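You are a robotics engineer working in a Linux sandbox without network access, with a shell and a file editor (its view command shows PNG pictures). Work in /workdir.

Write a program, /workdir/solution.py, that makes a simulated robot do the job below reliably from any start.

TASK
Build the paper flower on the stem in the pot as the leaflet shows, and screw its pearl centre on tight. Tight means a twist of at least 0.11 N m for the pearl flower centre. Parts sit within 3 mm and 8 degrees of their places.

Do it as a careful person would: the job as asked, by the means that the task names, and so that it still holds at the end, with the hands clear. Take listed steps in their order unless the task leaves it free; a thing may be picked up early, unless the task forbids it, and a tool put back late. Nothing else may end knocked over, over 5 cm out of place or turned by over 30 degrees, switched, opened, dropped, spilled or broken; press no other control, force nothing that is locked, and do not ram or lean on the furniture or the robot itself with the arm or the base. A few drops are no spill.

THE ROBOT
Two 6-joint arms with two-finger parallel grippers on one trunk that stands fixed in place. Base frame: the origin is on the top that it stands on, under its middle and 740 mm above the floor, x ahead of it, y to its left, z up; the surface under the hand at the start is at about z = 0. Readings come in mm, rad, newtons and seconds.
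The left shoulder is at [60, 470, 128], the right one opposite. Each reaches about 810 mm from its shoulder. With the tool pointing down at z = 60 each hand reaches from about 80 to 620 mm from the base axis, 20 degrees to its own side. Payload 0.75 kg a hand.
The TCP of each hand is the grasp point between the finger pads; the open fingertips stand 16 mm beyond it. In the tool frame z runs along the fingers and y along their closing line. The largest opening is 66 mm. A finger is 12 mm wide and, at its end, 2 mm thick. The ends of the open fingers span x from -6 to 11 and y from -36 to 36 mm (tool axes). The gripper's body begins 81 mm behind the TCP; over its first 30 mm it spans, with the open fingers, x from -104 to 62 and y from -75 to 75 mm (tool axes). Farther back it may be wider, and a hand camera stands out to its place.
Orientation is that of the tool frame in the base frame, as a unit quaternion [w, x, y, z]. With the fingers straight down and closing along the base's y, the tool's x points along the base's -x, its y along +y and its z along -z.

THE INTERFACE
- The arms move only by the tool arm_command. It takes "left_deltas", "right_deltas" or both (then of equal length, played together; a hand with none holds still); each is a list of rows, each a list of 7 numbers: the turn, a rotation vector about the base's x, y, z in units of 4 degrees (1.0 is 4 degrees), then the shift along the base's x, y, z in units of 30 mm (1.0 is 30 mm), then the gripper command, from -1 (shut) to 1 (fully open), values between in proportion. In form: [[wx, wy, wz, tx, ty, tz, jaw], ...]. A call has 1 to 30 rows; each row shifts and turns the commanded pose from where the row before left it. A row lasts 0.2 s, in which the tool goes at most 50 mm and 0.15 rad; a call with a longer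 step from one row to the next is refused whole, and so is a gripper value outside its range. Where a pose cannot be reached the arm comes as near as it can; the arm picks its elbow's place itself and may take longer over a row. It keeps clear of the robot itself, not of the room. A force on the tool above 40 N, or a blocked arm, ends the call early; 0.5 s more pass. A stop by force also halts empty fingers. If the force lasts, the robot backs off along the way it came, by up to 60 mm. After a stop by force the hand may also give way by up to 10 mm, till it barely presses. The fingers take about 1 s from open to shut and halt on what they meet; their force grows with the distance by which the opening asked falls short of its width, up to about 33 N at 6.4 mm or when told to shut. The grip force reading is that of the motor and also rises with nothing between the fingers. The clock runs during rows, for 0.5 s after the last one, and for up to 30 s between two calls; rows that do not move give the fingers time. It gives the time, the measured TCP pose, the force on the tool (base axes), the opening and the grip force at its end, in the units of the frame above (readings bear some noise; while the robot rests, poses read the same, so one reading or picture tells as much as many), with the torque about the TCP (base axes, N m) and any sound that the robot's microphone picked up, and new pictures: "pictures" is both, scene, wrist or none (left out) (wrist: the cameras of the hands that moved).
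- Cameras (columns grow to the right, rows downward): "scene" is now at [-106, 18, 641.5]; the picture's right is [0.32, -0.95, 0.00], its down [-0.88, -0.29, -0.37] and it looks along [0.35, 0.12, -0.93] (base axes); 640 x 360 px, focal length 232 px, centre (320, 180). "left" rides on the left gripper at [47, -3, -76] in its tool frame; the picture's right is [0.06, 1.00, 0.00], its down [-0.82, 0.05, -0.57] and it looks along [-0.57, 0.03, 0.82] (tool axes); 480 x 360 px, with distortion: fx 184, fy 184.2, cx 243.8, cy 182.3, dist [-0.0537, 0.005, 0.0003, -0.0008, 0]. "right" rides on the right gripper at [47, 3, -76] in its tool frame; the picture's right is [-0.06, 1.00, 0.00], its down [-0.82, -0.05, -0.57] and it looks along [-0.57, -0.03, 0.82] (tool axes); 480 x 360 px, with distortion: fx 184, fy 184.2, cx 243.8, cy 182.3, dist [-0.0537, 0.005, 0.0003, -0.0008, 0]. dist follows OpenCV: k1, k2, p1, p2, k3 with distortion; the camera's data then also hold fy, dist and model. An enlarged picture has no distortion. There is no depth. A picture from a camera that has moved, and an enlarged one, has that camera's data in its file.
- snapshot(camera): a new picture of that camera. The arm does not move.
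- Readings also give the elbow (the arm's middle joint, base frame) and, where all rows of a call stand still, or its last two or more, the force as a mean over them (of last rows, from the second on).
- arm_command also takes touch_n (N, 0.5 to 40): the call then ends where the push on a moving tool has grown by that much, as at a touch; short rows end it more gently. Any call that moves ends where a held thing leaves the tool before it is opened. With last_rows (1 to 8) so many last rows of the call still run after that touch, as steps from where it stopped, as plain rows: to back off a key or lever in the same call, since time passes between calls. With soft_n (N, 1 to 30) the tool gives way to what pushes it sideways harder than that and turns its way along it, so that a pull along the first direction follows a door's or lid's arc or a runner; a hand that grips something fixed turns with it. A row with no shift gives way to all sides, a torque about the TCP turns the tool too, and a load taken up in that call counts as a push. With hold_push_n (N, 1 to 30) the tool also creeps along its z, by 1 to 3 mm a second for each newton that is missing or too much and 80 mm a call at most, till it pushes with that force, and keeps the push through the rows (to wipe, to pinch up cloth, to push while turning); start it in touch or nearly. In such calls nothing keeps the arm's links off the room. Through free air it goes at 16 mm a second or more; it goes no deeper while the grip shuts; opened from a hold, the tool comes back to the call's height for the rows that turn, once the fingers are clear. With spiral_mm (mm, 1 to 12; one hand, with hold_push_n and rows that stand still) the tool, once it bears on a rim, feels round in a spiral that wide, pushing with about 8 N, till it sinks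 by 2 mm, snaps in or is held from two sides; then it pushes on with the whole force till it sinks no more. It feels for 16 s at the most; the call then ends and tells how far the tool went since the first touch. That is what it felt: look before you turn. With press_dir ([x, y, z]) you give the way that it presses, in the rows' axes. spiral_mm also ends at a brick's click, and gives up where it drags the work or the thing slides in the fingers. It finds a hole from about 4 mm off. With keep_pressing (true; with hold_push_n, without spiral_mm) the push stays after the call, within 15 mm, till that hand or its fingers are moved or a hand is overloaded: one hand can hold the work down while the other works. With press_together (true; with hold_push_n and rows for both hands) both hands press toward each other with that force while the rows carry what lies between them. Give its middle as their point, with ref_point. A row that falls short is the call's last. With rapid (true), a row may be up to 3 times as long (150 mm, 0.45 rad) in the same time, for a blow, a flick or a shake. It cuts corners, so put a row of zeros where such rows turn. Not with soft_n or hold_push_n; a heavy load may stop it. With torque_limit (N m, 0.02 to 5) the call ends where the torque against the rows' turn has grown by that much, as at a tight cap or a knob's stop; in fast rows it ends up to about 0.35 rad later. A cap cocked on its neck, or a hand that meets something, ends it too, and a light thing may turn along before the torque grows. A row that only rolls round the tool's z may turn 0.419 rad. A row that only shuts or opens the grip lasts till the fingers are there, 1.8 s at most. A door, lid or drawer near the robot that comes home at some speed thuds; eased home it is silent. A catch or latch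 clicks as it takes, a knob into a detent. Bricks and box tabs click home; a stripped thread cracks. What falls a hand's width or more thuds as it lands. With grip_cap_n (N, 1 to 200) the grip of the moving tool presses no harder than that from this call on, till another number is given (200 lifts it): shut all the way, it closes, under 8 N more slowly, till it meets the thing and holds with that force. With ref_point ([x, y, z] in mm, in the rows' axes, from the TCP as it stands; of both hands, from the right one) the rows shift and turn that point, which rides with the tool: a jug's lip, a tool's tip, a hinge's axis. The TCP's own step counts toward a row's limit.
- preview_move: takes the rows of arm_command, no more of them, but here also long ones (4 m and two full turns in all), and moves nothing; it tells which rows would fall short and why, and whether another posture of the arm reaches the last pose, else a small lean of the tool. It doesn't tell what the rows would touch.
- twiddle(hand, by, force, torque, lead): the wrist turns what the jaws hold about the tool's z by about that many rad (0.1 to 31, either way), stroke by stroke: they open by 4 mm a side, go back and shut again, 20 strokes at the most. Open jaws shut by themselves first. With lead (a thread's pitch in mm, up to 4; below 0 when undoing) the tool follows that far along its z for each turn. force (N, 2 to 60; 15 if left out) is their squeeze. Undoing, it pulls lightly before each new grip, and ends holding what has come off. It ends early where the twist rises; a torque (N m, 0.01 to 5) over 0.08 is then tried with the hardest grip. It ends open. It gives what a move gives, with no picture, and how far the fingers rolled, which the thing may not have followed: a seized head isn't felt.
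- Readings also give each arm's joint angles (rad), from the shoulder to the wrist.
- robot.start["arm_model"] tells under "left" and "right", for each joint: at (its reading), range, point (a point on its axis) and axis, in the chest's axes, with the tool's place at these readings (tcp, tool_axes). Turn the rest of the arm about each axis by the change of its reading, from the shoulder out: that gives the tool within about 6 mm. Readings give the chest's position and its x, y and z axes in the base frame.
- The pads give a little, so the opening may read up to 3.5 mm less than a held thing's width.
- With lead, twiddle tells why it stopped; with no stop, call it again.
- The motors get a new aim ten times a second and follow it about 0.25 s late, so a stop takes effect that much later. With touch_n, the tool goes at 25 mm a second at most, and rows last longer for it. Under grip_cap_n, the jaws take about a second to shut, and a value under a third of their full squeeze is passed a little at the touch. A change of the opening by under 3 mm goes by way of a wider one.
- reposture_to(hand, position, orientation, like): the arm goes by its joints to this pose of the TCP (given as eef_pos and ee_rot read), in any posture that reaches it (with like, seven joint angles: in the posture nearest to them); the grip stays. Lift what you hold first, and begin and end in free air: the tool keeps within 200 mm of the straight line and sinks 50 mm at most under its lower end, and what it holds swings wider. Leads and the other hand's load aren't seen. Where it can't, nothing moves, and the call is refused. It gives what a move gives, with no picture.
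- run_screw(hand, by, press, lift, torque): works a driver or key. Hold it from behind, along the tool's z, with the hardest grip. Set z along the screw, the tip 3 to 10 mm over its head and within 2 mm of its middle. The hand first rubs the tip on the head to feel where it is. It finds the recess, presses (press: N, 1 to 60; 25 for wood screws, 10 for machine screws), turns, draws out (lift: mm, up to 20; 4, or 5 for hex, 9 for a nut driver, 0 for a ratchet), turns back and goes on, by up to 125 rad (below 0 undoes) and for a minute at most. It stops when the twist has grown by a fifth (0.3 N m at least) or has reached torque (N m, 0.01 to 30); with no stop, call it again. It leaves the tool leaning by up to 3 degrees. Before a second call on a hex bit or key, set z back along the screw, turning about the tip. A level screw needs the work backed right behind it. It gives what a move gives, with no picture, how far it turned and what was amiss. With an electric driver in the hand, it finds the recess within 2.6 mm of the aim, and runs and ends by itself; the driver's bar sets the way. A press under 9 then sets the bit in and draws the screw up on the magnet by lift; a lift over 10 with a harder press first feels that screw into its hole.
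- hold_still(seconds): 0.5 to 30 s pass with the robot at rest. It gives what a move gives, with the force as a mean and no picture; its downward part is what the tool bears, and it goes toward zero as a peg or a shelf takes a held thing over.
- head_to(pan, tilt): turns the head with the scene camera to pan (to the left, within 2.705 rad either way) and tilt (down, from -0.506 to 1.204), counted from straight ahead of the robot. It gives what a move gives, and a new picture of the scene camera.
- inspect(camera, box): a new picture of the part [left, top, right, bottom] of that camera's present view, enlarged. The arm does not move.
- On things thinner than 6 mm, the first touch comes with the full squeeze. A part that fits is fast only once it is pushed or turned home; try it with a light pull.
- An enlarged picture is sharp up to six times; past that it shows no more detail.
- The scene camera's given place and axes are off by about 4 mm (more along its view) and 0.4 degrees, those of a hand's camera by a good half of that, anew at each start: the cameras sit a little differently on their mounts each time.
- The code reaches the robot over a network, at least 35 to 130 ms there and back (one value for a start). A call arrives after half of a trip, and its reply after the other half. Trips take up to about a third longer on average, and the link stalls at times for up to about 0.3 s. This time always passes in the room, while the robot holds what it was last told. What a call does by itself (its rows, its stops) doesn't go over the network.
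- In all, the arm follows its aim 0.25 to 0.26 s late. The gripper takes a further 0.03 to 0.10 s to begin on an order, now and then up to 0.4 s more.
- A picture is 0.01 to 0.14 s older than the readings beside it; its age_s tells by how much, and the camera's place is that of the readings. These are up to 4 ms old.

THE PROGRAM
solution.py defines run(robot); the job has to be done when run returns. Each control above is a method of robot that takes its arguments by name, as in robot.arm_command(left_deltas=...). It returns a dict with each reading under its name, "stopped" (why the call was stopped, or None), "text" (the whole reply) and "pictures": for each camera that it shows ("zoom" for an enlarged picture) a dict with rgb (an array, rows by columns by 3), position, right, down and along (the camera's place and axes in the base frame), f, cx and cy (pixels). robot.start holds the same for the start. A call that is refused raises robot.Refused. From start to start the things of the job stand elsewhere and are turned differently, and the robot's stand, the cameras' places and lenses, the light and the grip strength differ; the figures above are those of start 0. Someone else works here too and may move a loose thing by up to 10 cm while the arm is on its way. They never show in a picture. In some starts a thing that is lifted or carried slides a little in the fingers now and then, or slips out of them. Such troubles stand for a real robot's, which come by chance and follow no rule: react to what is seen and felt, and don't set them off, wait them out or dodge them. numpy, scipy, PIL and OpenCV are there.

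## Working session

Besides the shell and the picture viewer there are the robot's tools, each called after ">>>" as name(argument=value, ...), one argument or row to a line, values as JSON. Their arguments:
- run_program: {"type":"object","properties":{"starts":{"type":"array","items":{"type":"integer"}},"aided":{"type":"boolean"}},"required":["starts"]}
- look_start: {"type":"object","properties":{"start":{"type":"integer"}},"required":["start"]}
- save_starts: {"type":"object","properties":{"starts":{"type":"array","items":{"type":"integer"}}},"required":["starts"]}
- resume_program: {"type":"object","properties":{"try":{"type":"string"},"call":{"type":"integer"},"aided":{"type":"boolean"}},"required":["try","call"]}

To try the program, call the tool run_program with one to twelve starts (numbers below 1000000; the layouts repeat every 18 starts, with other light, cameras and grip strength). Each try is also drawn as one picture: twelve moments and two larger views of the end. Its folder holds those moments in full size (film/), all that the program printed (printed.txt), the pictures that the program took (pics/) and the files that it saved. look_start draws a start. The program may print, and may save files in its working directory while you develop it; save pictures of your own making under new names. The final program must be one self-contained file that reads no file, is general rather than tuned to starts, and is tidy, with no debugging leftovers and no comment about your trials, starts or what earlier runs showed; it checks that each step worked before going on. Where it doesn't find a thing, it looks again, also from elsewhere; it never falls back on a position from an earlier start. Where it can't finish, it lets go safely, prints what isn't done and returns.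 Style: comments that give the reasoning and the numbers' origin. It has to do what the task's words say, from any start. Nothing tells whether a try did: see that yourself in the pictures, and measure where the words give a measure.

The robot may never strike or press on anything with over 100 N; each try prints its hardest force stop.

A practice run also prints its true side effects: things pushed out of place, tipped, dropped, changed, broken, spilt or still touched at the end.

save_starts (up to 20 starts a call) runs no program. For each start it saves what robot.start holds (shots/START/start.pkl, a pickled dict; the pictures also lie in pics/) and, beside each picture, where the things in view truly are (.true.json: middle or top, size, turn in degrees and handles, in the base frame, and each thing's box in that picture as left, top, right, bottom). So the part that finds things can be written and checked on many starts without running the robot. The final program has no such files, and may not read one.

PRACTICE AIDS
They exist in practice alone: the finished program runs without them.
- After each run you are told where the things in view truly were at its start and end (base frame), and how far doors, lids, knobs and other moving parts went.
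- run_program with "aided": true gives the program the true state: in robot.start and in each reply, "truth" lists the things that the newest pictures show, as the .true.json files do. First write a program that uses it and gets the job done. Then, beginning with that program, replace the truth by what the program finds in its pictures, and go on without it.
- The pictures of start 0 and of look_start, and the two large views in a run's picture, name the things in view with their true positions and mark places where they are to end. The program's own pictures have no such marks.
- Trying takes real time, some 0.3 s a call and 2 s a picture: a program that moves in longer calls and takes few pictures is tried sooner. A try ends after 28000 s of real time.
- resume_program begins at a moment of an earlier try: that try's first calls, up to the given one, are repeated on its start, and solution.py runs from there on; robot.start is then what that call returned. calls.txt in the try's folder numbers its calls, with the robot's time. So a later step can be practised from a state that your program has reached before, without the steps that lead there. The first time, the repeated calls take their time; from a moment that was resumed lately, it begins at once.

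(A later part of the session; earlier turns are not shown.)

```bash
cd /workdir && sed -n 190,317p src/20_calib.py; sed -n 1,100p src/30_motion.py
```

```text
        if camera == "scene":
            return np.array([view.read for view in views]) @ motion(x[self.SLOTS[camera]])
        return self.true_tool(camera, np.array([view.q for view in views]), x) @ self.mount(camera, x)

    @staticmethod
    def border(size, along=0.0, inset=BOARD_BORDER / 2):
        """Points round a board's top face, in the board's axes."""
        corners = np.array([[1, 1, 0], [-1, 1, 0], [-1, -1, 0], [1, -1, 0]]) * (np.r_[size, 0] / 2 - inset)
        shares = np.linspace(0.04, 0.96, 30)[:, None] + along
        return np.concatenate([a + (b - a) * shares for a, b in zip(corners, np.roll(corners, -1, 0))])

    def board_poses(self, x=None):
        x = self.x if x is None else x
        return [board @ shift(dx, dy) @ turn(2, yaw)
                for board, (yaw, dx, dy) in zip(self.boards, x[self.SLOTS["boards"]].reshape(2, 3))]

    def floor(self, points, margin=0.0):
        """Height of the bench, or of a board that lies within margin, under each point."""
        return BOARD_TOP * np.any([(abs(apply(inverse(pose), points)[..., :2]) < np.array(size) / 2 + margin).all(-1)
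                                   for pose, size in zip(self.board_poses(), BOARD_SIZES)], 0)

    def border_points(self, x, eyes, along=0.0):
        """The middle of the wood as seen from these places: from outside, the side face shows too."""
        inner, outer = (np.concatenate([apply(pose, self.border(size, along, inset))
                                        for pose, size in zip(self.board_poses(x), BOARD_SIZES)])
                        for inset in (BOARD_BORDER, 0))
        side_shows = ((eyes[..., None, :] - outer) * (outer - inner)).sum(-1, keepdims=True) > 0
        return (inner + outer - side_shows * UP * BOARD_TOP) / 2

    @staticmethod
    def woodiness(view):
        """Bright where a narrow strip is yellower than what lies on both sides of it."""
        red, green, blue = np.moveaxis(blur(view.rgb, 0.7), -1, 0)
        yellow = ((red + green) / 2 - blue) * 140 / np.percentile(green, 70)
        return np.clip(cv2.morphologyEx(yellow.astype(np.float32), cv2.MORPH_TOPHAT, disc(9)), 0, 80)

    def find_boards(self, view):
        """Match each board's outline against a plan of the table (2 mm cells) made from a scene view."""
        grid = np.stack(np.meshgrid(np.arange(0, 660, 2.0), np.arange(-620, 560, 2.0), [BOARD_TOP], indexing="ij"), -1)
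        plan = sample(np.minimum(self.woodiness(view), 25), view.project(grid[:, :, 0]))
        plan = blur(plan, 1.5) - blur(plan, 6)
        self.boards = []
        for size in BOARD_SIZES:
            found = []
            for yaw in np.arange(-44, 45) * DEG:
                cells = np.round(apply(turn(2, yaw), self.border(size))[:, :2] / 2).astype(int)
                outline = np.zeros((221, 221), np.float32)
                outline[tuple((cells + 110).T)] = 1 / len(cells)
                _, score, _, (j, i) = cv2.minMaxLoc(cv2.filter2D(plan, -1, outline, borderType=cv2.BORDER_CONSTANT))
                found.append((score, shift(*grid[i, j, 0]) @ turn(2, yaw)))
            score, pose = max(found, key=lambda entry: entry[0])
            if score < 3:
                return False
            self.boards.append(pose)
            plan[(abs(apply(inverse(pose), grid[:, :, 0])[..., :2]) < np.array(size) / 2 + 6).all(-1)] = 0
        return True

    def pose_covariance(self, view):
        back = inverse(self.camera_poses([view])[0])
        moves = np.array([back @ self.camera_poses([view], self.x + step)[0] for step in np.diag(self.SPREAD * 1e-3)])
        slope = np.c_[rotvec(moves), moves[:, :3, 3]].T / (self.SPREAD * 1e-3)
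        return slope @ self.covariance @ slope.T + np.diag([0.1 * DEG] * 3 + [0.5] * 3) ** 2

    def add(self, view):
        """Find the borders in this view and fit everything anew. Tells whether the view was of use."""
        wood = self.woodiness(view)
        pose, covariance = self.camera_poses([view])[0], self.pose_covariance(view)
        points, ahead = self.border_points(self.x, pose[:3, 3]), self.border_points(self.x, pose[:3, 3], 0.005)

        # The best of many likely poses brings each border within reach of the search across it.
        ridges = blur(np.minimum(wood, 30), 2.5) - blur(np.minimum(wood, 30), 8)
        root = np.linalg.cholesky(covariance)
        draws = np.random.default_rng(0).normal(size=(2500, 6))
        best = np.zeros(6)
        for width in (1.3, 0.4, 0.15):
            tries = best + draws * width
            poses = pose @ np.array([motion(root @ draw) for draw in tries])
            scores = sample(ridges, view.project(points, poses)).sum(1) - 2 * (tries ** 2).sum(1)
            best = tries[scores.argmax()]

        smooth = blur(wood, 1.3)
        robot = cv2.dilate((view.rgb.max(2) < 0.4 * np.percentile(view.rgb, 70)).astype(np.float32), disc(3))
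        for reach in (7, 4, 3):
            now = pose @ motion(root @ best)
            pixels = view.project(points, now)
            normals = unit(view.project(ahead, now) - pixels)[:, ::-1] * [1, -1]
            steps = np.arange(-reach, reach + 1.0)
            profiles = sample(smooth, pixels[:, None] + normals[:, None] * steps[:, None])
            offsets, heights = peaks(profiles)
            seen = (heights > 14) & view.inside(pixels, 8) & (sample(robot, pixels) == 0)
            if seen.sum() < 25:
                return False
            targets, normals = (pixels + normals * (offsets - reach)[:, None])[seen], normals[seen]

            def misses(draw):
                return ((view.project(points[seen], pose @ motion(root @ draw)) - targets) * normals).sum(1) / 0.4

            best, _ = robust_fit(misses, best, np.ones(6), 4)
        if self.sightings and ((abs(misses(best)) < 2).sum() < max(25, 0.6 * seen.sum()) or norm(best) > 7):
            return False
        self.sightings.append((view, seen, targets, normals))
        self.x, self.covariance = robust_fit(self.misses, self.x, self.SPREAD, 8)
        view.pose = self.camera_poses([view])[0]
        spots = view.project(apply(np.array(self.board_poses()), np.r_[circle(60, 0, 40), circle(110, 0, 80)]))
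        colours = sample(blur(view.rgb, 1.5), spots[view.inside(spots, 3) & (sample(robot, spots) == 0)])
        self.greys[view.camera] += list(colours / colours.mean(1, keepdims=True))
        return True

    def misses(self, x):
        misses = [np.tile(apply(self.mount(hand, x), point) - FINGERTIPS, 9) / 0.6  # ninefold, as it is no outlier
                  for hand, point in self.fingertips.items()]
        for camera in ("scene",) + HANDS:
            sightings = [sighting for sighting in self.sightings if sighting[0].camera == camera]
            if sightings:
                poses = self.camera_poses([sighting[0] for sighting in sightings], x)
                misses += [((view.project(points[seen], pose) - targets) * normals).sum(1) / 0.4
                           for (view, seen, targets, normals), pose, points
                           in zip(sightings, poses, self.border_points(x, poses[:, :3, 3]))]
        return np.concatenate(misses)


def peaks(profiles):
    """Place (between samples) and height of each row's maximum; height 0 where that is at an end."""
    index = profiles.argmax(1)
    inner = np.clip(index, 1, profiles.shape[1] - 2)
    before, top, after = (profiles[np.arange(len(profiles)), inner + step] for step in (-1, 0, 1))
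    fraction = np.clip((after - before) / np.maximum(2 * (2 * top - before - after), 1e-6), -0.5, 0.5)
    return inner + fraction, np.where(index == inner, top, 0)


# ------------------------------------------------------------------------------------------------
# Moving the arms
# ------------------------------------------------------------------------------------------------

class Setback(Exception):
    """A step did not work. The caller looks again and retries, or gives up."""


FULL_OPENING = 66.0
EASE = 6.0  # the open fingers stand so far off a hub
# The hand without its fingers as balls (x, y, z, radius in tool axes), read off side views of it:
# rail, camera, bracket, motor, wrist.
HAND_BALLS = np.array([[2, y, -86, 22] for y in (-60, -30, 0, 30, 60)]
                      + [[52, 0, -83, 12], [33, 0, -88, 10], [-89, 0, -116, 30], [-55, 0, -122, 22],
                         [-10, 0, -115, 30], [0, 0, -160, 38], [0, 0, -200, 40]], float)
# One finger; y counts outward from its pad.
FINGER_BALLS = np.array([[3, 1, 11, 5], [3, 4, 0, 10], [3, 9, -20, 17], [3, 14, -46, 27]], float)
STIFFNESS = np.array([250, 250, 280, 60, 90, 10]) * 1e3  # N mm per rad of each joint, measured by pressing on the bench
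NO_LOAD = np.zeros((0, 4))
NO_WAY = -999.0  # the clearance, or the merit, of a posture that will not do
# What is fixed to the bench, as upright cylinders (x, y, radius, bottom, top): the foot, clamp and
# leaning pole of the head's mast, and the arms' feet with the berth that the robot itself gives them.
FIXTURES = np.array([[0, 0, 52, 0, 25], [0, 0, 40, 0, 95]]
                    + [[-0.25 * z + 10, 0, 32, z, z + 60] for z in range(60, 660, 60)]
                    + [[60, y, 104, 0, 210] for y in (-470, 470)], float)
# Boxes (low corner, high corner): the back and side walls; and, with y counted from the middle of the
# left board, the neighbour's end of the bench with its tray of shirts.
WALLS = np.array([[[735, -999, 0], [999, 999, 999]], [[-999, -999, 0], [999, -640, 999]]], float)
NEIGHBOUR = np.array([[[195, 170, 0], [600, 999, 50]], [[205, 185, 0], [600, 999, 130]]], float)
LEAFLET_SIZE = (420, 297)  # A3
LEAFLET_STAND = shift(z=8) @ turn(1, 30 * DEG)  # its easel, seen from the middle of the lower edge


def box_gap(points, low, high):
    beyond = np.maximum(low - points, points - high)
    return norm(np.maximum(beyond, 0), axis=-1) + np.minimum(beyond.max(-1), 0)


class Room:
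    """What the arms have to keep clear of."""

    def __init__(self):
        self.boxes = WALLS
        self.leaflet = None
        self.things = {}  # upright cylinders for each thing
        self.arms = {}

    @property
    def stem(self):
        return self.things[POT][0, :2]

    def gap(self, balls, ignore=()):
        """Least distance between a set of balls and all things and arms that are not to be ignored."""
        points = balls[..., :3]
        gap = np.min([box_gap(points, *box) for box in self.boxes], 0)
        if self.leaflet is not None:
            half, height = LEAFLET_SIZE[0] / 2, LEAFLET_SIZE[1]
            gap = np.minimum(gap, box_gap(apply(inverse(self.leaflet), points), [0, -half, -8], [200, half, height]))
        for x, y, radius, bottom, top in np.concatenate(
                [FIXTURES] + [shape for thing, shape in self.things.items() if thing not in ignore]):
            aside = np.hypot(points[..., 0] - x, points[..., 1] - y) - radius
            above = np.maximum(points[..., 2] - top, bottom - points[..., 2])
            gap = np.minimum(gap, np.where((aside > 0) & (above > 0), np.hypot(aside, above), np.maximum(aside, above)))
        for other in self.arms.values():
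            if other.hand not in ignore:
                for *centre, radius in other.balls(other.q, FULL_OPENING):
                    gap = np.minimum(gap, norm(points - centre, axis=-1) - radius - 10)
        return (gap - balls[..., 3]).min(-1)


class Arm:
    """One arm, steered by its joints so that their friction can be allowed for."""

    def __init__(self, robot, hand, calibration, room):
        self.robot, self.hand, self.calibration, self.room = robot, hand, calibration, room
        self.chain = calibration.chains[hand]
        self.side = np.sign(self.chain.shoulder[1])
        self.opening = FULL_OPENING  # as last ordered
        self.held, self.hold = None, None  # the part in the fingers, and its pose in tool axes
        self.mishaps = []  # postures in which something has gone wrong
        self.note(robot.start)
        self.aim = self.q - np.mean(self.dead_band(self.q), 0)  # where the motors are taken to be aiming
        self.aim_weight = 2  # how many moves' worth of evidence there is for that
        room.arms[hand] = self

    def note(self, reply):
        self.q = read_joints(self.hand, reply)
        self.width = reply[self.hand + "_gripper_width"]
        self.roll_torque = -self.chain.forward(self.q)[:3, 2] @ reply[self.hand + "_wrist_torque"]  # of the last joint

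    @property
    def tool(self):
        return self.calibration.true_tool(self.hand, self.q)

    @property
    def load(self):
        """Balls of what is held, in tool axes."""
        return self.held.balls_at(self.hold) if self.held else NO_LOAD
```

```bash
cd /workdir && cat src/40_shapes.py src/45_held.py
```

```text
# ------------------------------------------------------------------------------------------------
# The things of the job, and how their poses are read from pictures.
# Sizes and colours (hue in degrees, saturation) were measured in close-up pictures.
# ------------------------------------------------------------------------------------------------

GREEN, CREAM, GRAVEL = (104, 0.5), (38, 0.1), (40, 0.13)
GOLD, BRASS, SHADED_BRASS = (43, 0.65), (41, 1.1), (43, 0.9)
HOLE = 4.53  # radius of the hole in every hub
STEM_RADIUS, STEM_TOP, THREAD_LENGTH = 4.0, 198.0, 15.5
STEM_FLAT = 2.8  # radius of the stem's flat top, inside its chamfer
POT_RADIUS, SOIL_RADIUS, SOIL_TOP = 60.0, 54.0, 71.0
FALLEN = 45 * DEG  # a part that tilts by more lies on its side or on its head

# A piece of outline: points, points just ahead of them (anticlockwise round the inside, as the eye
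# sees it), the inside's colour (None: brighter than outside), and how true the model is there (mm).
Line = namedtuple("Line", "points ahead colour spread")
Sighting = namedtuple("Sighting", "pose quality view")


def rim(radius, z, count, colour, spread, sense=1):
    points = circle(radius, z, count)
    return Line(points, apply(turn(2, 0.01 * sense), points), colour, spread)


def piece(line, keep):
    return line._replace(points=line.points[keep], ahead=line.ahead[keep])


def silhouette(corners, eye, count, colour, spread):
    """The outline of a convex body, given by points of its surface."""
    rays = corners - eye
    along = unit(rays.mean(0))
    right = unit(np.cross(along, [0.3, 0.5, 0.1]))
    flat = 1000 * rays @ np.array([right, np.cross(right, along)]).T / (rays @ along)[:, None]
    loop = cv2.convexHull(flat.astype(np.float32), returnPoints=False)[:, 0]
    loop = np.r_[loop, loop[0]]
    way = np.r_[0, np.cumsum(norm(np.diff(flat[loop], axis=0), axis=1))]
    points, ahead = (np.array([np.interp((np.arange(count) + lead) * way[-1] / count, way, values)
                               for values in corners[loop].T]).T for lead in (0.4, 0.45))
    return Line(points, ahead, colour, spread)


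def lathe(profile, count=48):
    return np.concatenate([circle(radius, z, count) for radius, z in profile])


def tilts(angle, count):
    return [turn(2, heading) @ turn(1, angle) @ turn(2, -heading) for heading in np.arange(count) * 2 * np.pi / count]


class Part:
    """A loose part. Its own z runs up its hole, from the lower face."""

    radius = height = 12.0  # of the hub, by which it is held
    fold = 1  # it looks the same so many times in a turn
    cell = 1.2  # grain of the coarse search (mm)

    def __init__(self, name, colour, span):
        self.name, self.colour, self.span = name, colour, span

    @property
    def middle(self):
        return UP * self.height / 2

    def breadth(self, hold):
        """Its width between the fingers."""
        return 2 * self.radius

    def balls_at(self, pose):
        """Its bulk, for keeping clear of things."""
        centres = apply(pose, self.balls[:, :3])
        return np.concatenate([centres, np.zeros_like(centres[..., :1]) + self.balls[:, 3:]], -1)

    def lying(self, attitude):
        """Its pose, so turned, on a level surface through the origin."""
        lowest = apply(attitude, lathe([(self.radius, 0), (self.radius, self.height)]) - self.middle)[:, 2].min()
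        return shift(z=-lowest) @ attitude @ shift(*-self.middle)

    def end_face(self, eye):
        """Hole and edge of the end that shows."""
        z, sense = (self.height, 1) if eye[2] > self.height / 2 else (0, -1)
        if abs(unit(eye - UP * z)[2]) < 0.3:
            return []
        return [rim(HOLE, z, 32, None, 0.1, -sense), rim(self.radius, z, 48, None, 0.1, sense)]


class Ring(Part):
    """A hub with leaves or petals. edge: points (outward, sideways, up) along one side of a petal, to its tip."""

    def __init__(self, name, colour, fold, edge):
        super().__init__(name, colour, edge[-1][0])
        self.fold, self.cell = fold, 1.0 + self.span / 80
        spline, round_about = CubicSpline(np.linspace(0, 1, len(edge)), edge), turn(2, np.arange(fold) * 2 * np.pi / fold)
        shares = np.linspace(0.05, 0.92, 48 // fold)
        self.petals = [apply(round_about, np.r_[spline(shares - lead), spline(shares + lead) * [1, -1, 1]]).reshape(-1, 3)
                       for lead in (0, 0.01)]
        outward, width, up = max(edge, key=lambda point: point[1])
        blades = apply(round_about, [[outward, 0, up / 2], [self.span - 0.8 * width, 0, up / 2]]).reshape(-1, 3)
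        self.balls = np.r_[[[0, 0, 4, 14]], np.c_[blades, np.full(2 * fold, width)]]

    def breadth(self, hold):
        return 2 * (self.span if hold[2, 2] > 0.5 else self.radius)  # upside down, its petals cover the hub

    def lines(self, eye):
        points, ahead = self.petals if eye[2] > 0 else self.petals[::-1]
        return self.end_face(eye) + [Line(points, ahead, self.colour, 1.0)]  # petals differ by a millimetre or two

    def attitudes(self):
        return [lean @ turn(2, yaw) for lean in [np.eye(4), turn(0, np.pi)] + tilts(16 * DEG, 6)
                for yaw in np.arange(0, 360 / self.fold, 10) * DEG]


class Sleeve(Part):
    radius, height, fold = 10.0, 45.0, 360
    balls = np.array([[0, 0, z, 13] for z in (8, 22, 37)], float)

    def lines(self, eye):
        face = self.end_face(eye)  # it is brighter than the wall, but not than the bench behind it
        return (face[:1] + [piece(edge, edge.points[:, :2] @ eye[:2] > 200) for edge in face[1:]]
                + [silhouette(lathe([(10, 0), (10, 45)]), eye, 70, self.colour, 0.2)])

    def attitudes(self):
        return [np.eye(4)] + tilts(15 * DEG, 6) + tilts(90 * DEG, 24)[:12]


class Pearl(Part):
    """A white dome on a twelve-sided gold band. Its y runs across two of the flats."""

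    radius, height, fold, cell = 13.5, 13.6, 12, 0.8
    balls = np.array([[0, 0, 10, 17]], float)
    BAND = apply(turn(2, 15 * DEG), lathe([(13.2, 0), (14, 0.8), (14, height)], 12))
    DOME = lathe([(12.8 * np.cos(angle), 14.2 + 11 * np.sin(angle)) for angle in np.arange(0, 90, 6) * DEG], 64)

    def lines(self, eye):
        whole = silhouette(np.r_[self.BAND, self.DOME], eye, 110, GOLD, 0.12)
        on_band = whole.points[:, 2] < self.height + 0.1
        if eye[2] > self.height:
            return [piece(whole, on_band), silhouette(self.DOME, eye, 90, None, 0.12)]
        return [piece(whole, on_band), piece(whole._replace(colour=None), ~on_band)]

    def attitudes(self):
        return [np.eye(4), turn(2, 15 * DEG)] + tilts(20 * DEG, 8) + tilts(90 * DEG, 16)


class Uncoloured:
    """A shape against a background that may have any colour, also its own."""

    def __init__(self, shape):
        self.shape, self.middle = shape, shape.middle

    def lines(self, eye):
        return [line._replace(colour=ANY) for line in self.shape.lines(eye)]


class Covered:
    """A ring whose hub is hidden by what sits on it."""

    def __init__(self, ring):
        self.ring, self.middle, self.cell = ring, ring.middle, ring.cell

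    def lines(self, eye):
        return self.ring.lines(eye)[-1:]


class Fingers:
    """The ends of the two black fingers in tool axes, as their own hand's camera sees them."""

    middle = FINGERTIPS
    CORNERS = np.array([[11, 7.6, 3.4], [8.8, 1.6, 15.4], [8.8, 0, 15.4], [-1.3, 0, 15.4], [-3, 0.4, 3.4]])

    def __init__(self, width):
        self.width = width

    def lines(self, eye):
        along = np.r_[np.linspace(0.1, 0.9, 8), 1.5, np.linspace(2.1, 2.9, 10), np.linspace(3.1, 3.5, 4)]
        return [Line(*((np.array([np.interp(along - lead * side, range(5), values) for values in self.CORNERS.T]).T
                        + [0, self.width / 2, 0]) * [1, side, 1] for lead in (0, 0.01)), None, 0.1) for side in (1, -1)]


class Thread:
    """The brass end of the stem, down to whatever is stacked round it. The origin is at the foot of the pot."""

    middle, cell, span = UP * (STEM_TOP - 6), 0.5, 14.0

    def __init__(self, stack_top=SOIL_TOP):
        self.corners = lathe([(3.8, max(stack_top, STEM_TOP - THREAD_LENGTH)), (3.8, STEM_TOP - 1.8), (STEM_FLAT, STEM_TOP)])

    def lines(self, eye):
        return [silhouette(self.corners, eye, 60, BRASS, 0.15)]


class Pot:
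    """Known by its gravel and its stem."""

    name, colour, span, cell, middle = "pot", GRAVEL, SOIL_RADIUS, 1.8, UP * SOIL_TOP

    def lines(self, eye):
        shaft = lathe([(STEM_RADIUS, SOIL_TOP + 60), (STEM_RADIUS, STEM_TOP - THREAD_LENGTH)])
        return [rim(SOIL_RADIUS, SOIL_TOP, 90, GRAVEL, 0.8), silhouette(shaft, eye, 40, GREEN, 0.4),
                silhouette(Thread().corners, eye, 20, BRASS, 0.4)]


POT = Pot()
LEAVES = Ring("leaf pair", (114, 0.6), 2, [(21.9, 9.5, 1.1), (35.5, 16.8, 2.4), (47.7, 21.4, 6.2),
                                           (61.4, 20.8, 11.7), (74.7, 11.8, 17.2), (83.5, 0, 22.3)])
SLEEVE = Sleeve("sleeve", GREEN, 16.0)
CALYX = Ring("calyx", (170, 0.65), 5, [(19, 7.5, 1.1), (25, 10, 1.2), (31.5, 11.8, 1.9),
                                       (38.1, 10.5, 3.4), (43.6, 6.5, 4.9), (49.2, 0, 6.8)])
PURPLE = Ring("purple ring", (-97, 0.4), 6, [(46, 25.5, 11.4), (51.2, 25.1, 15.1), (59.4, 21.9, 19.7),
                                             (67.3, 15, 24.3), (71.6, 6.7, 26.8), (72.7, 0, 28.2)])
PINK = Ring("pink ring", (-5, 0.45), 6, [(37.5, 20.5, 8.1), (43.4, 19.6, 11.5), (48.2, 17.2, 14.3),
                                         (51.8, 13.8, 16.6), (55.4, 8.8, 18.9), (57.9, 0, 20.8)])
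WHITE = Ring("white ring", CREAM, 5, [(26.2, 17.8, 3), (31.5, 17, 5.8), (35.2, 15.1, 8),
                                      (38, 12.3, 9.8), (40.7, 7.5, 11.8), (42.2, 0, 12.8)])
STAMENS = Ring("stamen ring", (44, 0.75), 12, [(21.2, 5.7, 3.3), (21.8, 2.9, 3.3), (22, 0, 3.3)])
PEARL = Pearl("pearl", CREAM, 14.0)
PARTS = (LEAVES, SLEEVE, CALYX, PURPLE, PINK, WHITE, STAMENS, PEARL)  # the leaflet's steps 2 to 9


def upright(part, pose):
    """The same pose without the tilt that a part on the stem cannot have; its upper face is what was seen best."""
    return shift(*apply(pose, UP * part.height) - UP * part.height) @ turn(2, yaw_of(pose))


def outline_of(shape, pose, view):
    return [line for line in shape.lines(apply(inverse(pose), view.eye)) if len(line.points)]


def outward(pixels, ahead):
    return unit(ahead - pixels)[:, ::-1] * [-1, 1]


def coarse_search(view, shape, poses, reach):
    """Slide each of these poses up to reach across a level plan of the view. Best first."""
    centre, cell = apply(poses[0], shape.middle), shape.cell
    outlines = []
    for pose in poses:
        outlines.append([(line.colour, *((view.on_level(view.project(apply(pose, points)), centre[2]) - centre)[:, :2] / cell
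                                         for points in line[:2])) for line in outline_of(shape, pose, view)])
    size = int(max(abs(points).max() for outline in outlines for _, points, _ in outline)) + 4
    slack = int(reach / cell)
    steps = np.arange(-size - slack, size + slack + 1) * cell
    pixels = view.project(centre + np.stack(np.meshgrid(steps, steps, 0, indexing="ij"), -1)[:, :, 0])
    plans = {colour: blur(sample(view.layer(colour), np.clip(pixels, 0, view.size - 1)), 0.8)
             for outline in outlines for colour, _, _ in outline}
    found = []
    for pose, outline in zip(poses, outlines):
        stencils = {colour: np.zeros((2 * size + 1,) * 2, np.float32) for colour, _, _ in outline}
        for colour, points, ahead in outline:
            for side in (-1, 1):  # a plan is a picture's mirror image, so outward() points inward here
                cells = np.round(points + 1.5 * side * outward(points, ahead)).astype(int) + size
                np.add.at(stencils[colour], tuple(cells.T), side * (0.6 if colour is None else 1))
        scores = sum(cv2.matchTemplate(plans[colour], stencil, cv2.TM_CCORR) for colour, stencil in stencils.items())
        _, score, _, (j, i) = cv2.minMaxLoc(scores)
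        count = sum(len(points) for _, points, _ in outline)
        found.append(Sighting(shift((i - slack) * cell, (j - slack) * cell) @ pose, score / count, view))
    return sorted(found, key=lambda sighting: -sighting.quality)


def find_edges(view, line, pose, offset, reach):
    """For each point of a line, the strongest edge across it: pixels, normals, and which were found."""
    pixels, ahead = (view.project(apply(pose, points)) + offset for points in line[:2])
    normals, layer = outward(pixels, ahead), view.layer(line.colour)
    profiles = sample(layer, pixels[:, None] + normals[:, None] * np.arange(-reach - 1, reach + 2.0)[:, None])
    nearness = 1 - 0.5 * np.linspace(-1, 1, 2 * reach + 1) ** 2
    drops = profiles[:, :-2] - profiles[:, 2:]
    places, heights = peaks((norm(drops, axis=2) if line.colour == ANY else drops) * nearness)
    edges = pixels + normals * (places - reach)[:, None]
    hidden = (sample(view.black, pixels - 4 * normals) > 0.5) | ~view.inside(pixels, reach + 2)
    return edges, normals, (heights > (0.035 if line.colour in (None, ANY) else 0.15)) & ~hidden, hidden


def fit_outline(views, shape, pose, spread, reaches=(2.5, 1.2, 0.6)):
    """Refine a pose by the edges in some views. spread: how far it may have to turn about, and shift along,
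    the base's axes. The quality is the share of the unhidden outline that lies on an edge."""
    pivot = shift(*apply(pose, shape.middle))
    scales = [view.scale(pivot[:3, 3]) for view in views]
    # Each further view may lie a little aside of the first, since the calibration is not perfect.
    aside = [1e-3] + [4 if view.camera != views[0].camera else 0.05 for view in views[1:]]
    spread = np.r_[spread, np.repeat(np.multiply(aside, scales), 2)]
    x = np.zeros(len(spread))

    def posed(x):
        return pivot @ motion(x[:6]) @ inverse(pivot) @ pose

    def misses(x):
        now = posed(x)
        return np.concatenate([((view.project(apply(now, points)) + offset - edges) * normals).sum(1)
                               for view, offset, (points, edges, normals) in zip(views, x[6:].reshape(-1, 2), matches)])

    for reach in reaches:
        matches, shown, total = [], 0, 0
        for view, scale, offset in zip(views, scales, x[6:].reshape(-1, 2)):
            pieces = []
            for line in outline_of(shape, posed(x), view):
                span = int(max(reach, 2.5 * line.spread) * scale) + 2
                edges, normals, found, hidden = find_edges(view, line, posed(x), offset, span)
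                sigma = norm([line.spread * scale, (reach - reaches[-1]) * scale / 4, 0.3])
                pieces.append([line.points[found], edges[found], normals[found] / sigma])
                shown, total = shown + (~hidden).sum(), total + len(hidden)
            matches.append([np.concatenate(column) for column in zip(*pieces)])
        x, _ = robust_fit(misses, x, spread, 4)
    return Sighting(posed(x), (abs(misses(x)) < 2).sum() / max(shown, 0.4 * total), views[0])


def recognise(view, shape, poses, reach, spread):
    """The best fit near any of these poses. A fallen thing is the less likely reading of a picture."""
    fits = [fit_outline([view], shape, guess.pose, spread) for guess in coarse_search(view, shape, poses, reach)[:4]]
    return max(fits, key=lambda fit: fit.quality - 0.04 * (tilt_of(fit.pose) > FALLEN))


def blobs(views, shape, grid, allowed, count):
    """Points of a level grid round which the views show a patch of the shape's colour and size."""
    width = 0.65 * shape.span / norm(grid[1, 0] - grid[0, 0])
    plan = np.zeros(grid.shape[:2], np.float32)
    for view in views:
        pixels = view.project(grid)
        shown = view.inside(pixels, 1) & (sample(cv2.dilate(view.black, disc(1)), pixels) == 0)
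        values = np.where(shown, sample(view.layer(shape.colour), pixels), 99)
        ground = cv2.morphologyEx(values, cv2.MORPH_OPEN, disc(2 * width))
        plan = np.maximum(plan, np.clip(values - ground, 0, 1) * shown * allowed)
    response = blur(plan, width) - blur(plan, 2 * width)
    for _ in range(count):
        _, height, _, (j, i) = cv2.minMaxLoc(response)
        if height > 0.04:
            yield grid[i, j]
        response[norm(grid - grid[i, j], axis=-1) < 1.2 * shape.span + 10] = 0


# ------------------------------------------------------------------------------------------------
# A held part, seen down its hole by the hand's own camera
# ------------------------------------------------------------------------------------------------

def window(view, *outlines, margin=0):
    """1 for the pixels inside all of these convex outlines, and margin pixels beyond."""
    mask = np.ones(view.rgb.shape[:2], np.uint8)
    for points in outlines:
        hull = cv2.convexHull(np.round(view.project(points) * 16).astype(np.int32))
        mask &= cv2.fillConvexPoly(np.zeros_like(mask), hull, 1, shift=4)
    return (cv2.dilate if margin > 0 else cv2.erode)(mask, disc(abs(margin))).astype(np.float32)


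def slide(view, field, stencil, centre, reach):
    """Slide a stencil, drawn for a thing at centre, up to reach (mm) across the view: best score and centre."""
    scale = view.scale(centre)
    slack = int(reach * scale)
    padded = cv2.copyMakeBorder(field, *[slack] * 4, cv2.BORDER_CONSTANT)
    _, score, _, best = cv2.minMaxLoc(cv2.matchTemplate(padded, stencil, cv2.TM_CCORR))
    return score, centre + view.pose[:3, :2] @ (np.array(best) - slack) / scale


def edge_field(view):
    """Anything may lie behind a held part, so an edge may have either sign. Squaring the gradient,
    as a complex number, keeps its line and drops its sign. Its size levels off at 1."""
    down, right = np.gradient(blur(np.log(view.rgb + 25), 2.0), axis=(0, 1))
    squared = ((right + 1j * down) ** 2).sum(-1)
    squared /= abs(squared) + 0.012 ** 2
    return np.dstack([squared.real, squared.imag]).astype(np.float32)


def slide_lines(view, field, pose, lines, reach):
    """Find these lines near their pose: the share of them that shows, and the pose's origin there."""
    pixels, ahead = (view.project(apply(pose, np.concatenate(points))) for points in list(zip(*lines))[:2])
    normals, shown = (outward(pixels, ahead) @ [1, 1j]) ** 2, view.inside(pixels)
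    stencil = np.zeros_like(field)
    np.add.at(stencil, tuple(np.round(pixels[shown]).astype(int).T[::-1]), np.c_[normals.real, normals.imag][shown])
    return slide(view, field, stencil / len(pixels), pose[:3, 3], reach)


def slide_in_depth(view, field, pose, lines, depths, reach):
    """The same, trying them so much farther from the eye: their size tells how far off they are."""
    ray = unit(pose[:3, 3] - view.eye)
    return max((slide_lines(view, field, shift(*ray * depth) @ pose, lines, reach) for depth in depths),
               key=lambda fit: fit[0])


def circles(*radii):
    return [rim(radius, 0, int(30 * radius), ANY, 0) for radius in radii]


def sight_hub(view, part, pose):
    """The upper face tells by its size how far off the part is; the hole's lower edge tells its axis."""
    height = part.height - 0.6  # its edges are chamfered
    field, face = edge_field(view), pose @ shift(z=height)
    for depths, reach in ((np.arange(-4, 10, 1.0), 8), (np.arange(-0.6, 0.7, 0.3), 0.5)):
        upper, face[:3, 3] = slide_in_depth(view, field, face, circles(part.radius, HOLE), depths, reach)
    margin = -0.2 if part is SLEEVE else 0.3  # the sleeve's far end is faint, and the near edge would outshine it
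    hole = window(view, apply(face, circle(HOLE + margin, 0, 48)))
    lower, bottom = slide_lines(view, field * hole[..., None], face @ shift(z=-height), circles(HOLE), 1 + height / 6)
    lower /= max(sample(hole, view.project(bottom + circle(HOLE, 0, 48) @ face[:3, :3].T)).mean(), 0.35)  # may show
    tipping = motion([*np.cross(face[:3, 2], unit(face[:3, 3] - bottom)) @ face[:3, :3], 0, 0, 0])
    return Sighting(face @ tipping @ shift(z=-height), min(upper, lower), view)


def sight_tip(view, part, pose, thread, foot):
    """Where the stem's foot is, by the brass that shows through the hole. None if too little does."""
    hole = window(view, *(apply(pose, circle(HOLE, z, 48)) for z in (0, part.height)), margin=-2)
    # The flat top counts little: it mirrors the colour of the part above it.
    stencil = window(view, foot + thread.corners) - 0.8 * window(view, foot + circle(3, STEM_TOP, 48))
    score, tip = slide(view, (view.layer(SHADED_BRASS) - 0.45) * hole, stencil, foot + UP * STEM_TOP, 9)
    return tip - UP * STEM_TOP if score > view.scale(tip) ** 2 else None  # two square millimetres of brass


def sight_pearl(view, pose, reach):
    """The pearl from close by. Its dome tells where it is; its band, how it leans and is turned."""
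    dome = outline_of(PEARL, pose, view)[-1:]
    _, origin = slide_in_depth(view, edge_field(view), pose, dome, np.arange(-7.5, 8, 1.5), reach)
    pose = shift(*origin - pose[:3, 3]) @ pose
    fits = [fit_outline([view], Uncoloured(PEARL), pose @ turn(2, yaw), [0.05, 0.05, 0.1, 1, 1, 1.5], (1.2, 0.6, 0.3))
            for yaw in np.array([0, -10, 10]) * DEG]
    return max(fits, key=lambda fit: fit.quality)


def triangulate(views, centre, radius, reach):
    """The centre of a level circle that shows within reach of this one in all views."""
    shares, across = [], []
    for view in views:
        depths = np.linspace(-reach, reach, 7)
        share, point = slide_in_depth(view, edge_field(view), shift(*centre), circles(radius), depths, reach)
        ray = unit(point - view.eye)
        shares.append(share)
        across.append(np.eye(3) - np.outer(ray, ray))
    centre = np.linalg.solve(sum(across), sum(flatten @ view.eye for flatten, view in zip(across, views)))
    stray = max(norm(flatten @ (centre - view.eye)) for flatten, view in zip(across, views))
    return Sighting(shift(*centre), np.median(shares) * (stray < 1), views[0])
```

```bash
cd /workdir && cat src/50_survey.py
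```

```text
# ------------------------------------------------------------------------------------------------
# Keeping track of where everything is
# ------------------------------------------------------------------------------------------------

SURE = 0.55  # least quality of a fit: true ones have 0.7 and more, chance gives under 0.45
LOOSE = [0.2, 0.2, 0.2, 5, 5, 3]  # spreads (see fit_outline) for a thing that lies about,
UPRIGHT = [0.004, 0.004, 0.2, 5, 5, 1]  # and for one that is known to be upright at a given height


def seat_of(part):
    """Height of a part's lower face in the finished flower."""
    return SOIL_TOP + sum(below.height for below in PARTS[:PARTS.index(part)])


def level_grid(z):
    return np.stack(np.meshgrid(np.arange(-60, 690, 3.0), np.arange(-620, 560, 3.0), [z], indexing="ij"), -1)[:, :, 0]


class Survey:
    """Finds the things with the head's camera and, where that fails, with the hands' cameras."""

    def __init__(self, eyes, calibration, room):
        self.eyes, self.calibration, self.room = eyes, calibration, room
        self.random = np.random.default_rng(0)
        self.stack = []  # the parts that are on the stem
        self.places = {}  # where the loose parts were last seen
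        self.pot = None  # where its foot was last seen
        self.leaf_yaw = 0.0  # the way the first leaf points
        self.uncovered = None  # that yaw and a plan of the gravel, from before the petals hid the leaves
        self.overview = []  # the head's latest pictures of the whole bench

    def stand_back(self):
        """Clear the head's view. Anything may have moved since it last looked."""
        for arm in sorted(self.room.arms.values(), key=lambda arm: -arm.tool[2, 3]):
            arm.park()
        self.overview = []

    def calibrate(self):
        calibration = self.calibration
        self.room.things[POT] = np.array([[300, -30, 220, 0, STEM_TOP]])  # until it is seen, it may be anywhere here
        self.stand_back()
        view = self.eyes.turn_head(0, 1.05)
        if not (calibration.find_boards(view) and calibration.add(view)):
            raise Setback("the two boards are not to be seen")
        self.room.boxes = np.r_[WALLS, NEIGHBOUR + calibration.board_poses()[0][:3, 3] * [0, 1, 0]]
        self.find_leaflet()
        for arm, board in zip(self.room.arms.values(), calibration.board_poses()):
            good = 0
            for _ in range(20):
                target = board[:3, 3] * [1, self.random.uniform(0, 1), 1]
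                if good < 9 and self.look_at(arm, target, self.random.uniform(300, 420), (5, 35)):
                    if arm.hand not in calibration.fingertips:
                        self.sight_fingers(arm)
                    good += calibration.add(self.eyes.snapshot(arm.hand))
            if good < 6:
                raise Setback(f"the {arm.hand} hand's camera does not make out the boards")
            arm.park()

    def sight_fingers(self, arm):
        """Where the fingertips show in the picture fixes the camera's seat on the hand."""
        view = self.eyes.zoom_on(arm.hand, apply(arm.tool, FINGERTIPS), arm.width / 2 + 10)
        fit = fit_outline([view], Fingers(arm.width), arm.tool, [0.003] * 3 + [3] * 3, (8, 4, 1.5, 0.6))
        if fit.quality > SURE:
            self.calibration.fingertips[arm.hand] = apply(inverse(view.pose) @ fit.pose, FINGERTIPS)

    def bench_views(self):
        if not self.overview:
            self.overview = [self.eyes.zoom("scene", list(itertools.product(xs, ys, [0])))
                             for xs in ((-40, 320), (260, 620)) for ys in ((-560, 10), (-50, 480))]
        return self.overview

    def find_leaflet(self):
        """By the purple in its pictures: steps 5 and 7 and the ring of the view from above."""
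        view = self.eyes.zoom("scene", list(itertools.product((470, 640), (-470, 300), (0, 200))))
        purple = blur(view.layer((PURPLE.colour[0], 0.25)), 3)
        rings = [(-126, 42, 28, 3), (-126, 42, 14, -2), (-126, 42, 40, -1), (152, 143, 7, 1), (-50, 103, 7, 0.3)]
        points = np.concatenate([circle(radius, 0, 8)[:, ::-1] + [0, y, z] for y, z, radius, _ in rings])
        weights = np.repeat([weight for *_, weight in rings], 8) / 8
        x, y, yaw = np.meshgrid(np.arange(440, 640, 5), np.arange(-340, 200, 5), np.arange(-15, 16, 1.5) * DEG)
        poses = shift(x.ravel(), y.ravel()) @ turn(2, yaw.ravel()) @ LEAFLET_STAND
        scores = np.concatenate([sample(purple, view.project(apply(batch, points))) @ weights
                                 for batch in np.array_split(poses, 20)])
        if scores.max() < 0.4:
            raise Setback("the leaflet is not to be seen")
        self.room.leaflet = poses[scores.argmax()]

    def guesses(self, shape, point):
        """The poses that the shape may have near this point, and their spread."""
        if shape is POT:
            return [shift(*point[:2])], UPRIGHT
        if shape in self.stack:
            yaws = np.arange(0, 360 / shape.fold, 8) * DEG
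            return list(shift(*point[:2], seat_of(shape)) @ turn(2, yaws)), UPRIGHT
        spot = shift(*point[:2], self.calibration.floor(point))
        return [spot @ shape.lying(attitude) for attitude in shape.attitudes()], LOOSE

    def sight(self, camera, shape, point):
        """A close look for the shape near this point."""
        poses, spread = self.guesses(shape, point)
        radius = 130 if shape is POT else 1.2 * shape.span + 25
        view = self.eyes.zoom_on(camera, apply(poses[0], shape.middle), radius)
        return recognise(view, Covered(shape) if shape in self.stack[:-1] else shape, poses, 15 + shape.span / 3, spread)

    def examine(self, camera, shape, point):
        sighting = self.sight(camera, shape, point)
        return sighting if sighting.quality > SURE else None

    def search(self, views, shape):
        """Examine the likeliest places in these views, best first."""
        loose = shape is not POT and shape not in self.stack
        grid = level_grid(apply(self.guesses(shape, np.zeros(3))[0][0], shape.middle)[2])
        spots = np.concatenate([grid, np.zeros_like(grid[..., :1])], -1)[..., None, :]
        allowed = self.room.gap(spots, (*HANDS, shape) if loose else (*HANDS, *self.room.things)) > -3
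        ranked, points = [], list(blobs(views, shape, grid, allowed, 6))
        if not loose and self.pot is not None:  # what lies on a ring spoils its patch of colour
            points += list(self.pot + circle(75, grid[0, 0, 2], 7))
        for point in points:
            view = min(views, key=lambda view: abs(view.project(point) / view.size - 0.5).max())
            ranked.append(coarse_search(view, shape, self.guesses(shape, point)[0], 15 + shape.span / 2)[0])
        for guess in sorted(ranked, key=lambda guess: -guess.quality)[:3]:
            sighting = guess.quality > 0.15 and self.examine(guess.view.camera, shape, apply(guess.pose, shape.middle))
            if sighting:
                return sighting
        return None

    def look_at(self, arm, target, distance, slant, count=3):
        """Bring a hand's camera to that distance from the target, slant degrees (from, to) off the vertical.
        Of count random clear postures it takes the nearest. Tells whether it got there."""
        first, second = turn(2, self.random.uniform(-np.pi, np.pi, (2, 200)))
        tools = (shift(*target) @ first @ turn(1, self.random.uniform(*slant, 200) * DEG) @ second
                 @ shift(z=distance) @ turn(1, np.pi) @ shift(*-self.calibration.mount(arm.hand)[:3, 3]))
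        postures = arm.joints_for(tools)
        postures = postures[arm.clearance(postures) > 25][:count]
        try:
            arm.travel(min(postures, key=lambda q: norm(q - arm.q), default=arm.q))
        except Setback:
            return False
        return len(postures) > 0

    def glance(self, shape, last):
        """The head looks where the thing last was, then all over the bench."""
        return last is not None and self.examine("scene", shape, last) or self.search(self.bench_views(), shape)

    def find(self, shape, last):
        """If the head does not see the thing, the hands look for it from above."""
        sighting = self.glance(shape, last)
        spots = [[x, y, 0] for x in (440, 150) for y in (-20, -280, 260)]
        for spot in np.array(([] if last is None else [last] * 2) + spots, float):
            if sighting:
                break
            arm = self.room.arms["left" if spot[1] > 0 else "right"]
            self.stand_back()
            if self.look_at(arm, spot * [1, 1, 0], 330, (0, 30)):
                sighting = self.search([self.eyes.snapshot(arm.hand)], shape)
        if not sighting:
            raise Setback(f"the {shape.name} is nowhere to be seen")
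        return sighting

    def find_part(self, part):
        sighting = self.find(part, self.places.get(part))
        self.note_part(part, sighting.pose)
        return sighting

    def note_part(self, part, pose):
        self.places[part] = apply(pose, part.middle)
        self.room.things[part] = np.array([[x, y, radius, 0, z + radius] for x, y, z, radius in part.balls_at(pose)])

    @property
    def thread(self):
        return Thread(seat_of(PARTS[len(self.stack)]))

    def find_pot(self):
        """By the widest ring of petals on it or, before there is one, by its gravel. While the brass end
        of the stem stands out from what is round it, that tells the place best."""
        marker = PURPLE if PURPLE in self.stack else CALYX if CALYX in self.stack else POT
        self.note_pot(self.find(marker, self.pot).pose[:3, 3])
        if STAMENS not in self.stack:
            view = self.eyes.zoom_on("scene", self.pot + Thread.middle, 25)
            end = recognise(view, self.thread, [shift(*self.pot)], 9, [1e-4] * 3 + [2, 2, 0.01])
            if end.quality > SURE:
                self.note_pot(end.pose[:3, 3])
        if self.stack:
            self.sight_leaves()

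    def sight_leaves(self):
        """Once petals hide half of their outline, that is up to 4 degrees off. From then on, the gravel tells
        how far the pot has turned since they showed in full."""
        view = self.eyes.zoom_on("scene", self.pot + UP * (SOIL_TOP + 10), LEAVES.span + 10)
        leaves = recognise(view, Covered(LEAVES), self.guesses(LEAVES, self.pot)[0], 4, [1e-4, 1e-4, 0.2, 0.5, 0.5, 0.01])
        if leaves.quality > 0.3:
            self.leaf_yaw += wrap(yaw_of(leaves.pose) - self.leaf_yaw, np.pi)
        if PURPLE not in self.stack:
            self.uncovered = self.leaf_yaw, self.sight_gravel()
        else:
            yaw, gravel = self.uncovered
            self.leaf_yaw = yaw - self.pot_turn(gravel, yaw - self.leaf_yaw)

    def sight_gravel(self):
        """A plan of the soil in half-millimetre cells, in which only its grain is left."""
        view = self.eyes.zoom_on("scene", self.pot + POT.middle, POT_RADIUS + 15)
        steps = np.arange(-64, 64, 0.5)
        grid = np.stack(np.meshgrid(steps, steps, [SOIL_TOP]), -1)[:, :, 0]
        plan = sample(np.log(view.rgb.mean(2) + 20), view.project(self.pot + grid))
        grain = blur(plan, 1) - blur(plan, 4)
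        return grain / np.sqrt(blur(grain ** 2, 8) + 0.001) * (norm(grid[..., :2], axis=-1) < SOIL_RADIUS - 2)

    def pot_turn(self, before, guess):
        """How far the pot has turned clockwise since that plan of its gravel was made; the guess, if it is hidden.
        The right turn scores up to 0.9, any other about 0.1."""
        now, size, degrees = self.sight_gravel(), len(before), round(guess / DEG) + np.arange(-20.0, 21)
        turned = (cv2.warpAffine(before, cv2.getRotationMatrix2D((size / 2,) * 2, angle, 1), (size,) * 2) for angle in degrees)
        scores = [cv2.matchTemplate(now, plan[24:-24, 24:-24], cv2.TM_CCORR_NORMED).max() for plan in turned]
        return degrees[np.argmax(scores)] * DEG if max(scores) > 0.1 + np.median(scores) else guess

    def sight_topmost(self, camera):
        """The pose of the part that was put on last, if it shows in its place. One that hangs too high seems to
        stand off the stem by about as much; the pearl does so by 7 mm before it is screwed down."""
        part = self.stack[-1]
        sighting = self.sight(camera, part, self.pot)
        leeway = 5 + 7 * (part is PEARL) + 3 * (camera in HANDS)
        return sighting.pose if sighting.quality > 0.42 and norm((sighting.pose[:3, 3] - self.pot)[:2]) < leeway else None

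    def check_stack(self):
        """The same, by the head or else by a hand. If the part is not in its place, it counts as loose again."""
        try:
            self.find_pot()
            pose = self.sight_topmost("scene")
            for arm in self.room.arms.values():
                if pose is None and self.look_at(arm, self.pot + UP * seat_of(self.stack[-1]), 260, (20, 50)):
                    pose = self.sight_topmost(arm.hand)
                    self.stand_back()
            if pose is None:
                raise Setback(f"the {self.stack[-1].name} is not in its place on the stem")
        except Setback:
            self.stack.pop()
            raise
        return pose

    def take_stock(self):
        """Where everything is now, for keeping clear of it. What the head misses is sought when its turn comes."""
        self.stand_back()
        self.find_leaflet()
        self.find_pot()
        for part in PARTS[len(self.stack):]:
            if all(arm.held is not part for arm in self.room.arms.values()):
                sighting = self.glance(part, self.places.get(part))
                if sighting:
                    self.note_part(part, sighting.pose)

    def note_pot(self, place, coming=()):
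        """Its bulk is that of the flower so far, and of the parts that are about to come."""
        self.pot = place * [1, 1, 0]
        levels = [(POT_RADIUS, SOIL_TOP), (STEM_RADIUS, STEM_TOP)] + [
            (part.span, seat_of(part) + (part.balls[:, 2] + part.balls[:, 3]).max()) for part in (*self.stack, *coming)]
        self.room.things[POT] = np.array([[*place[:2], radius, 0, top] for radius, top in levels])
```

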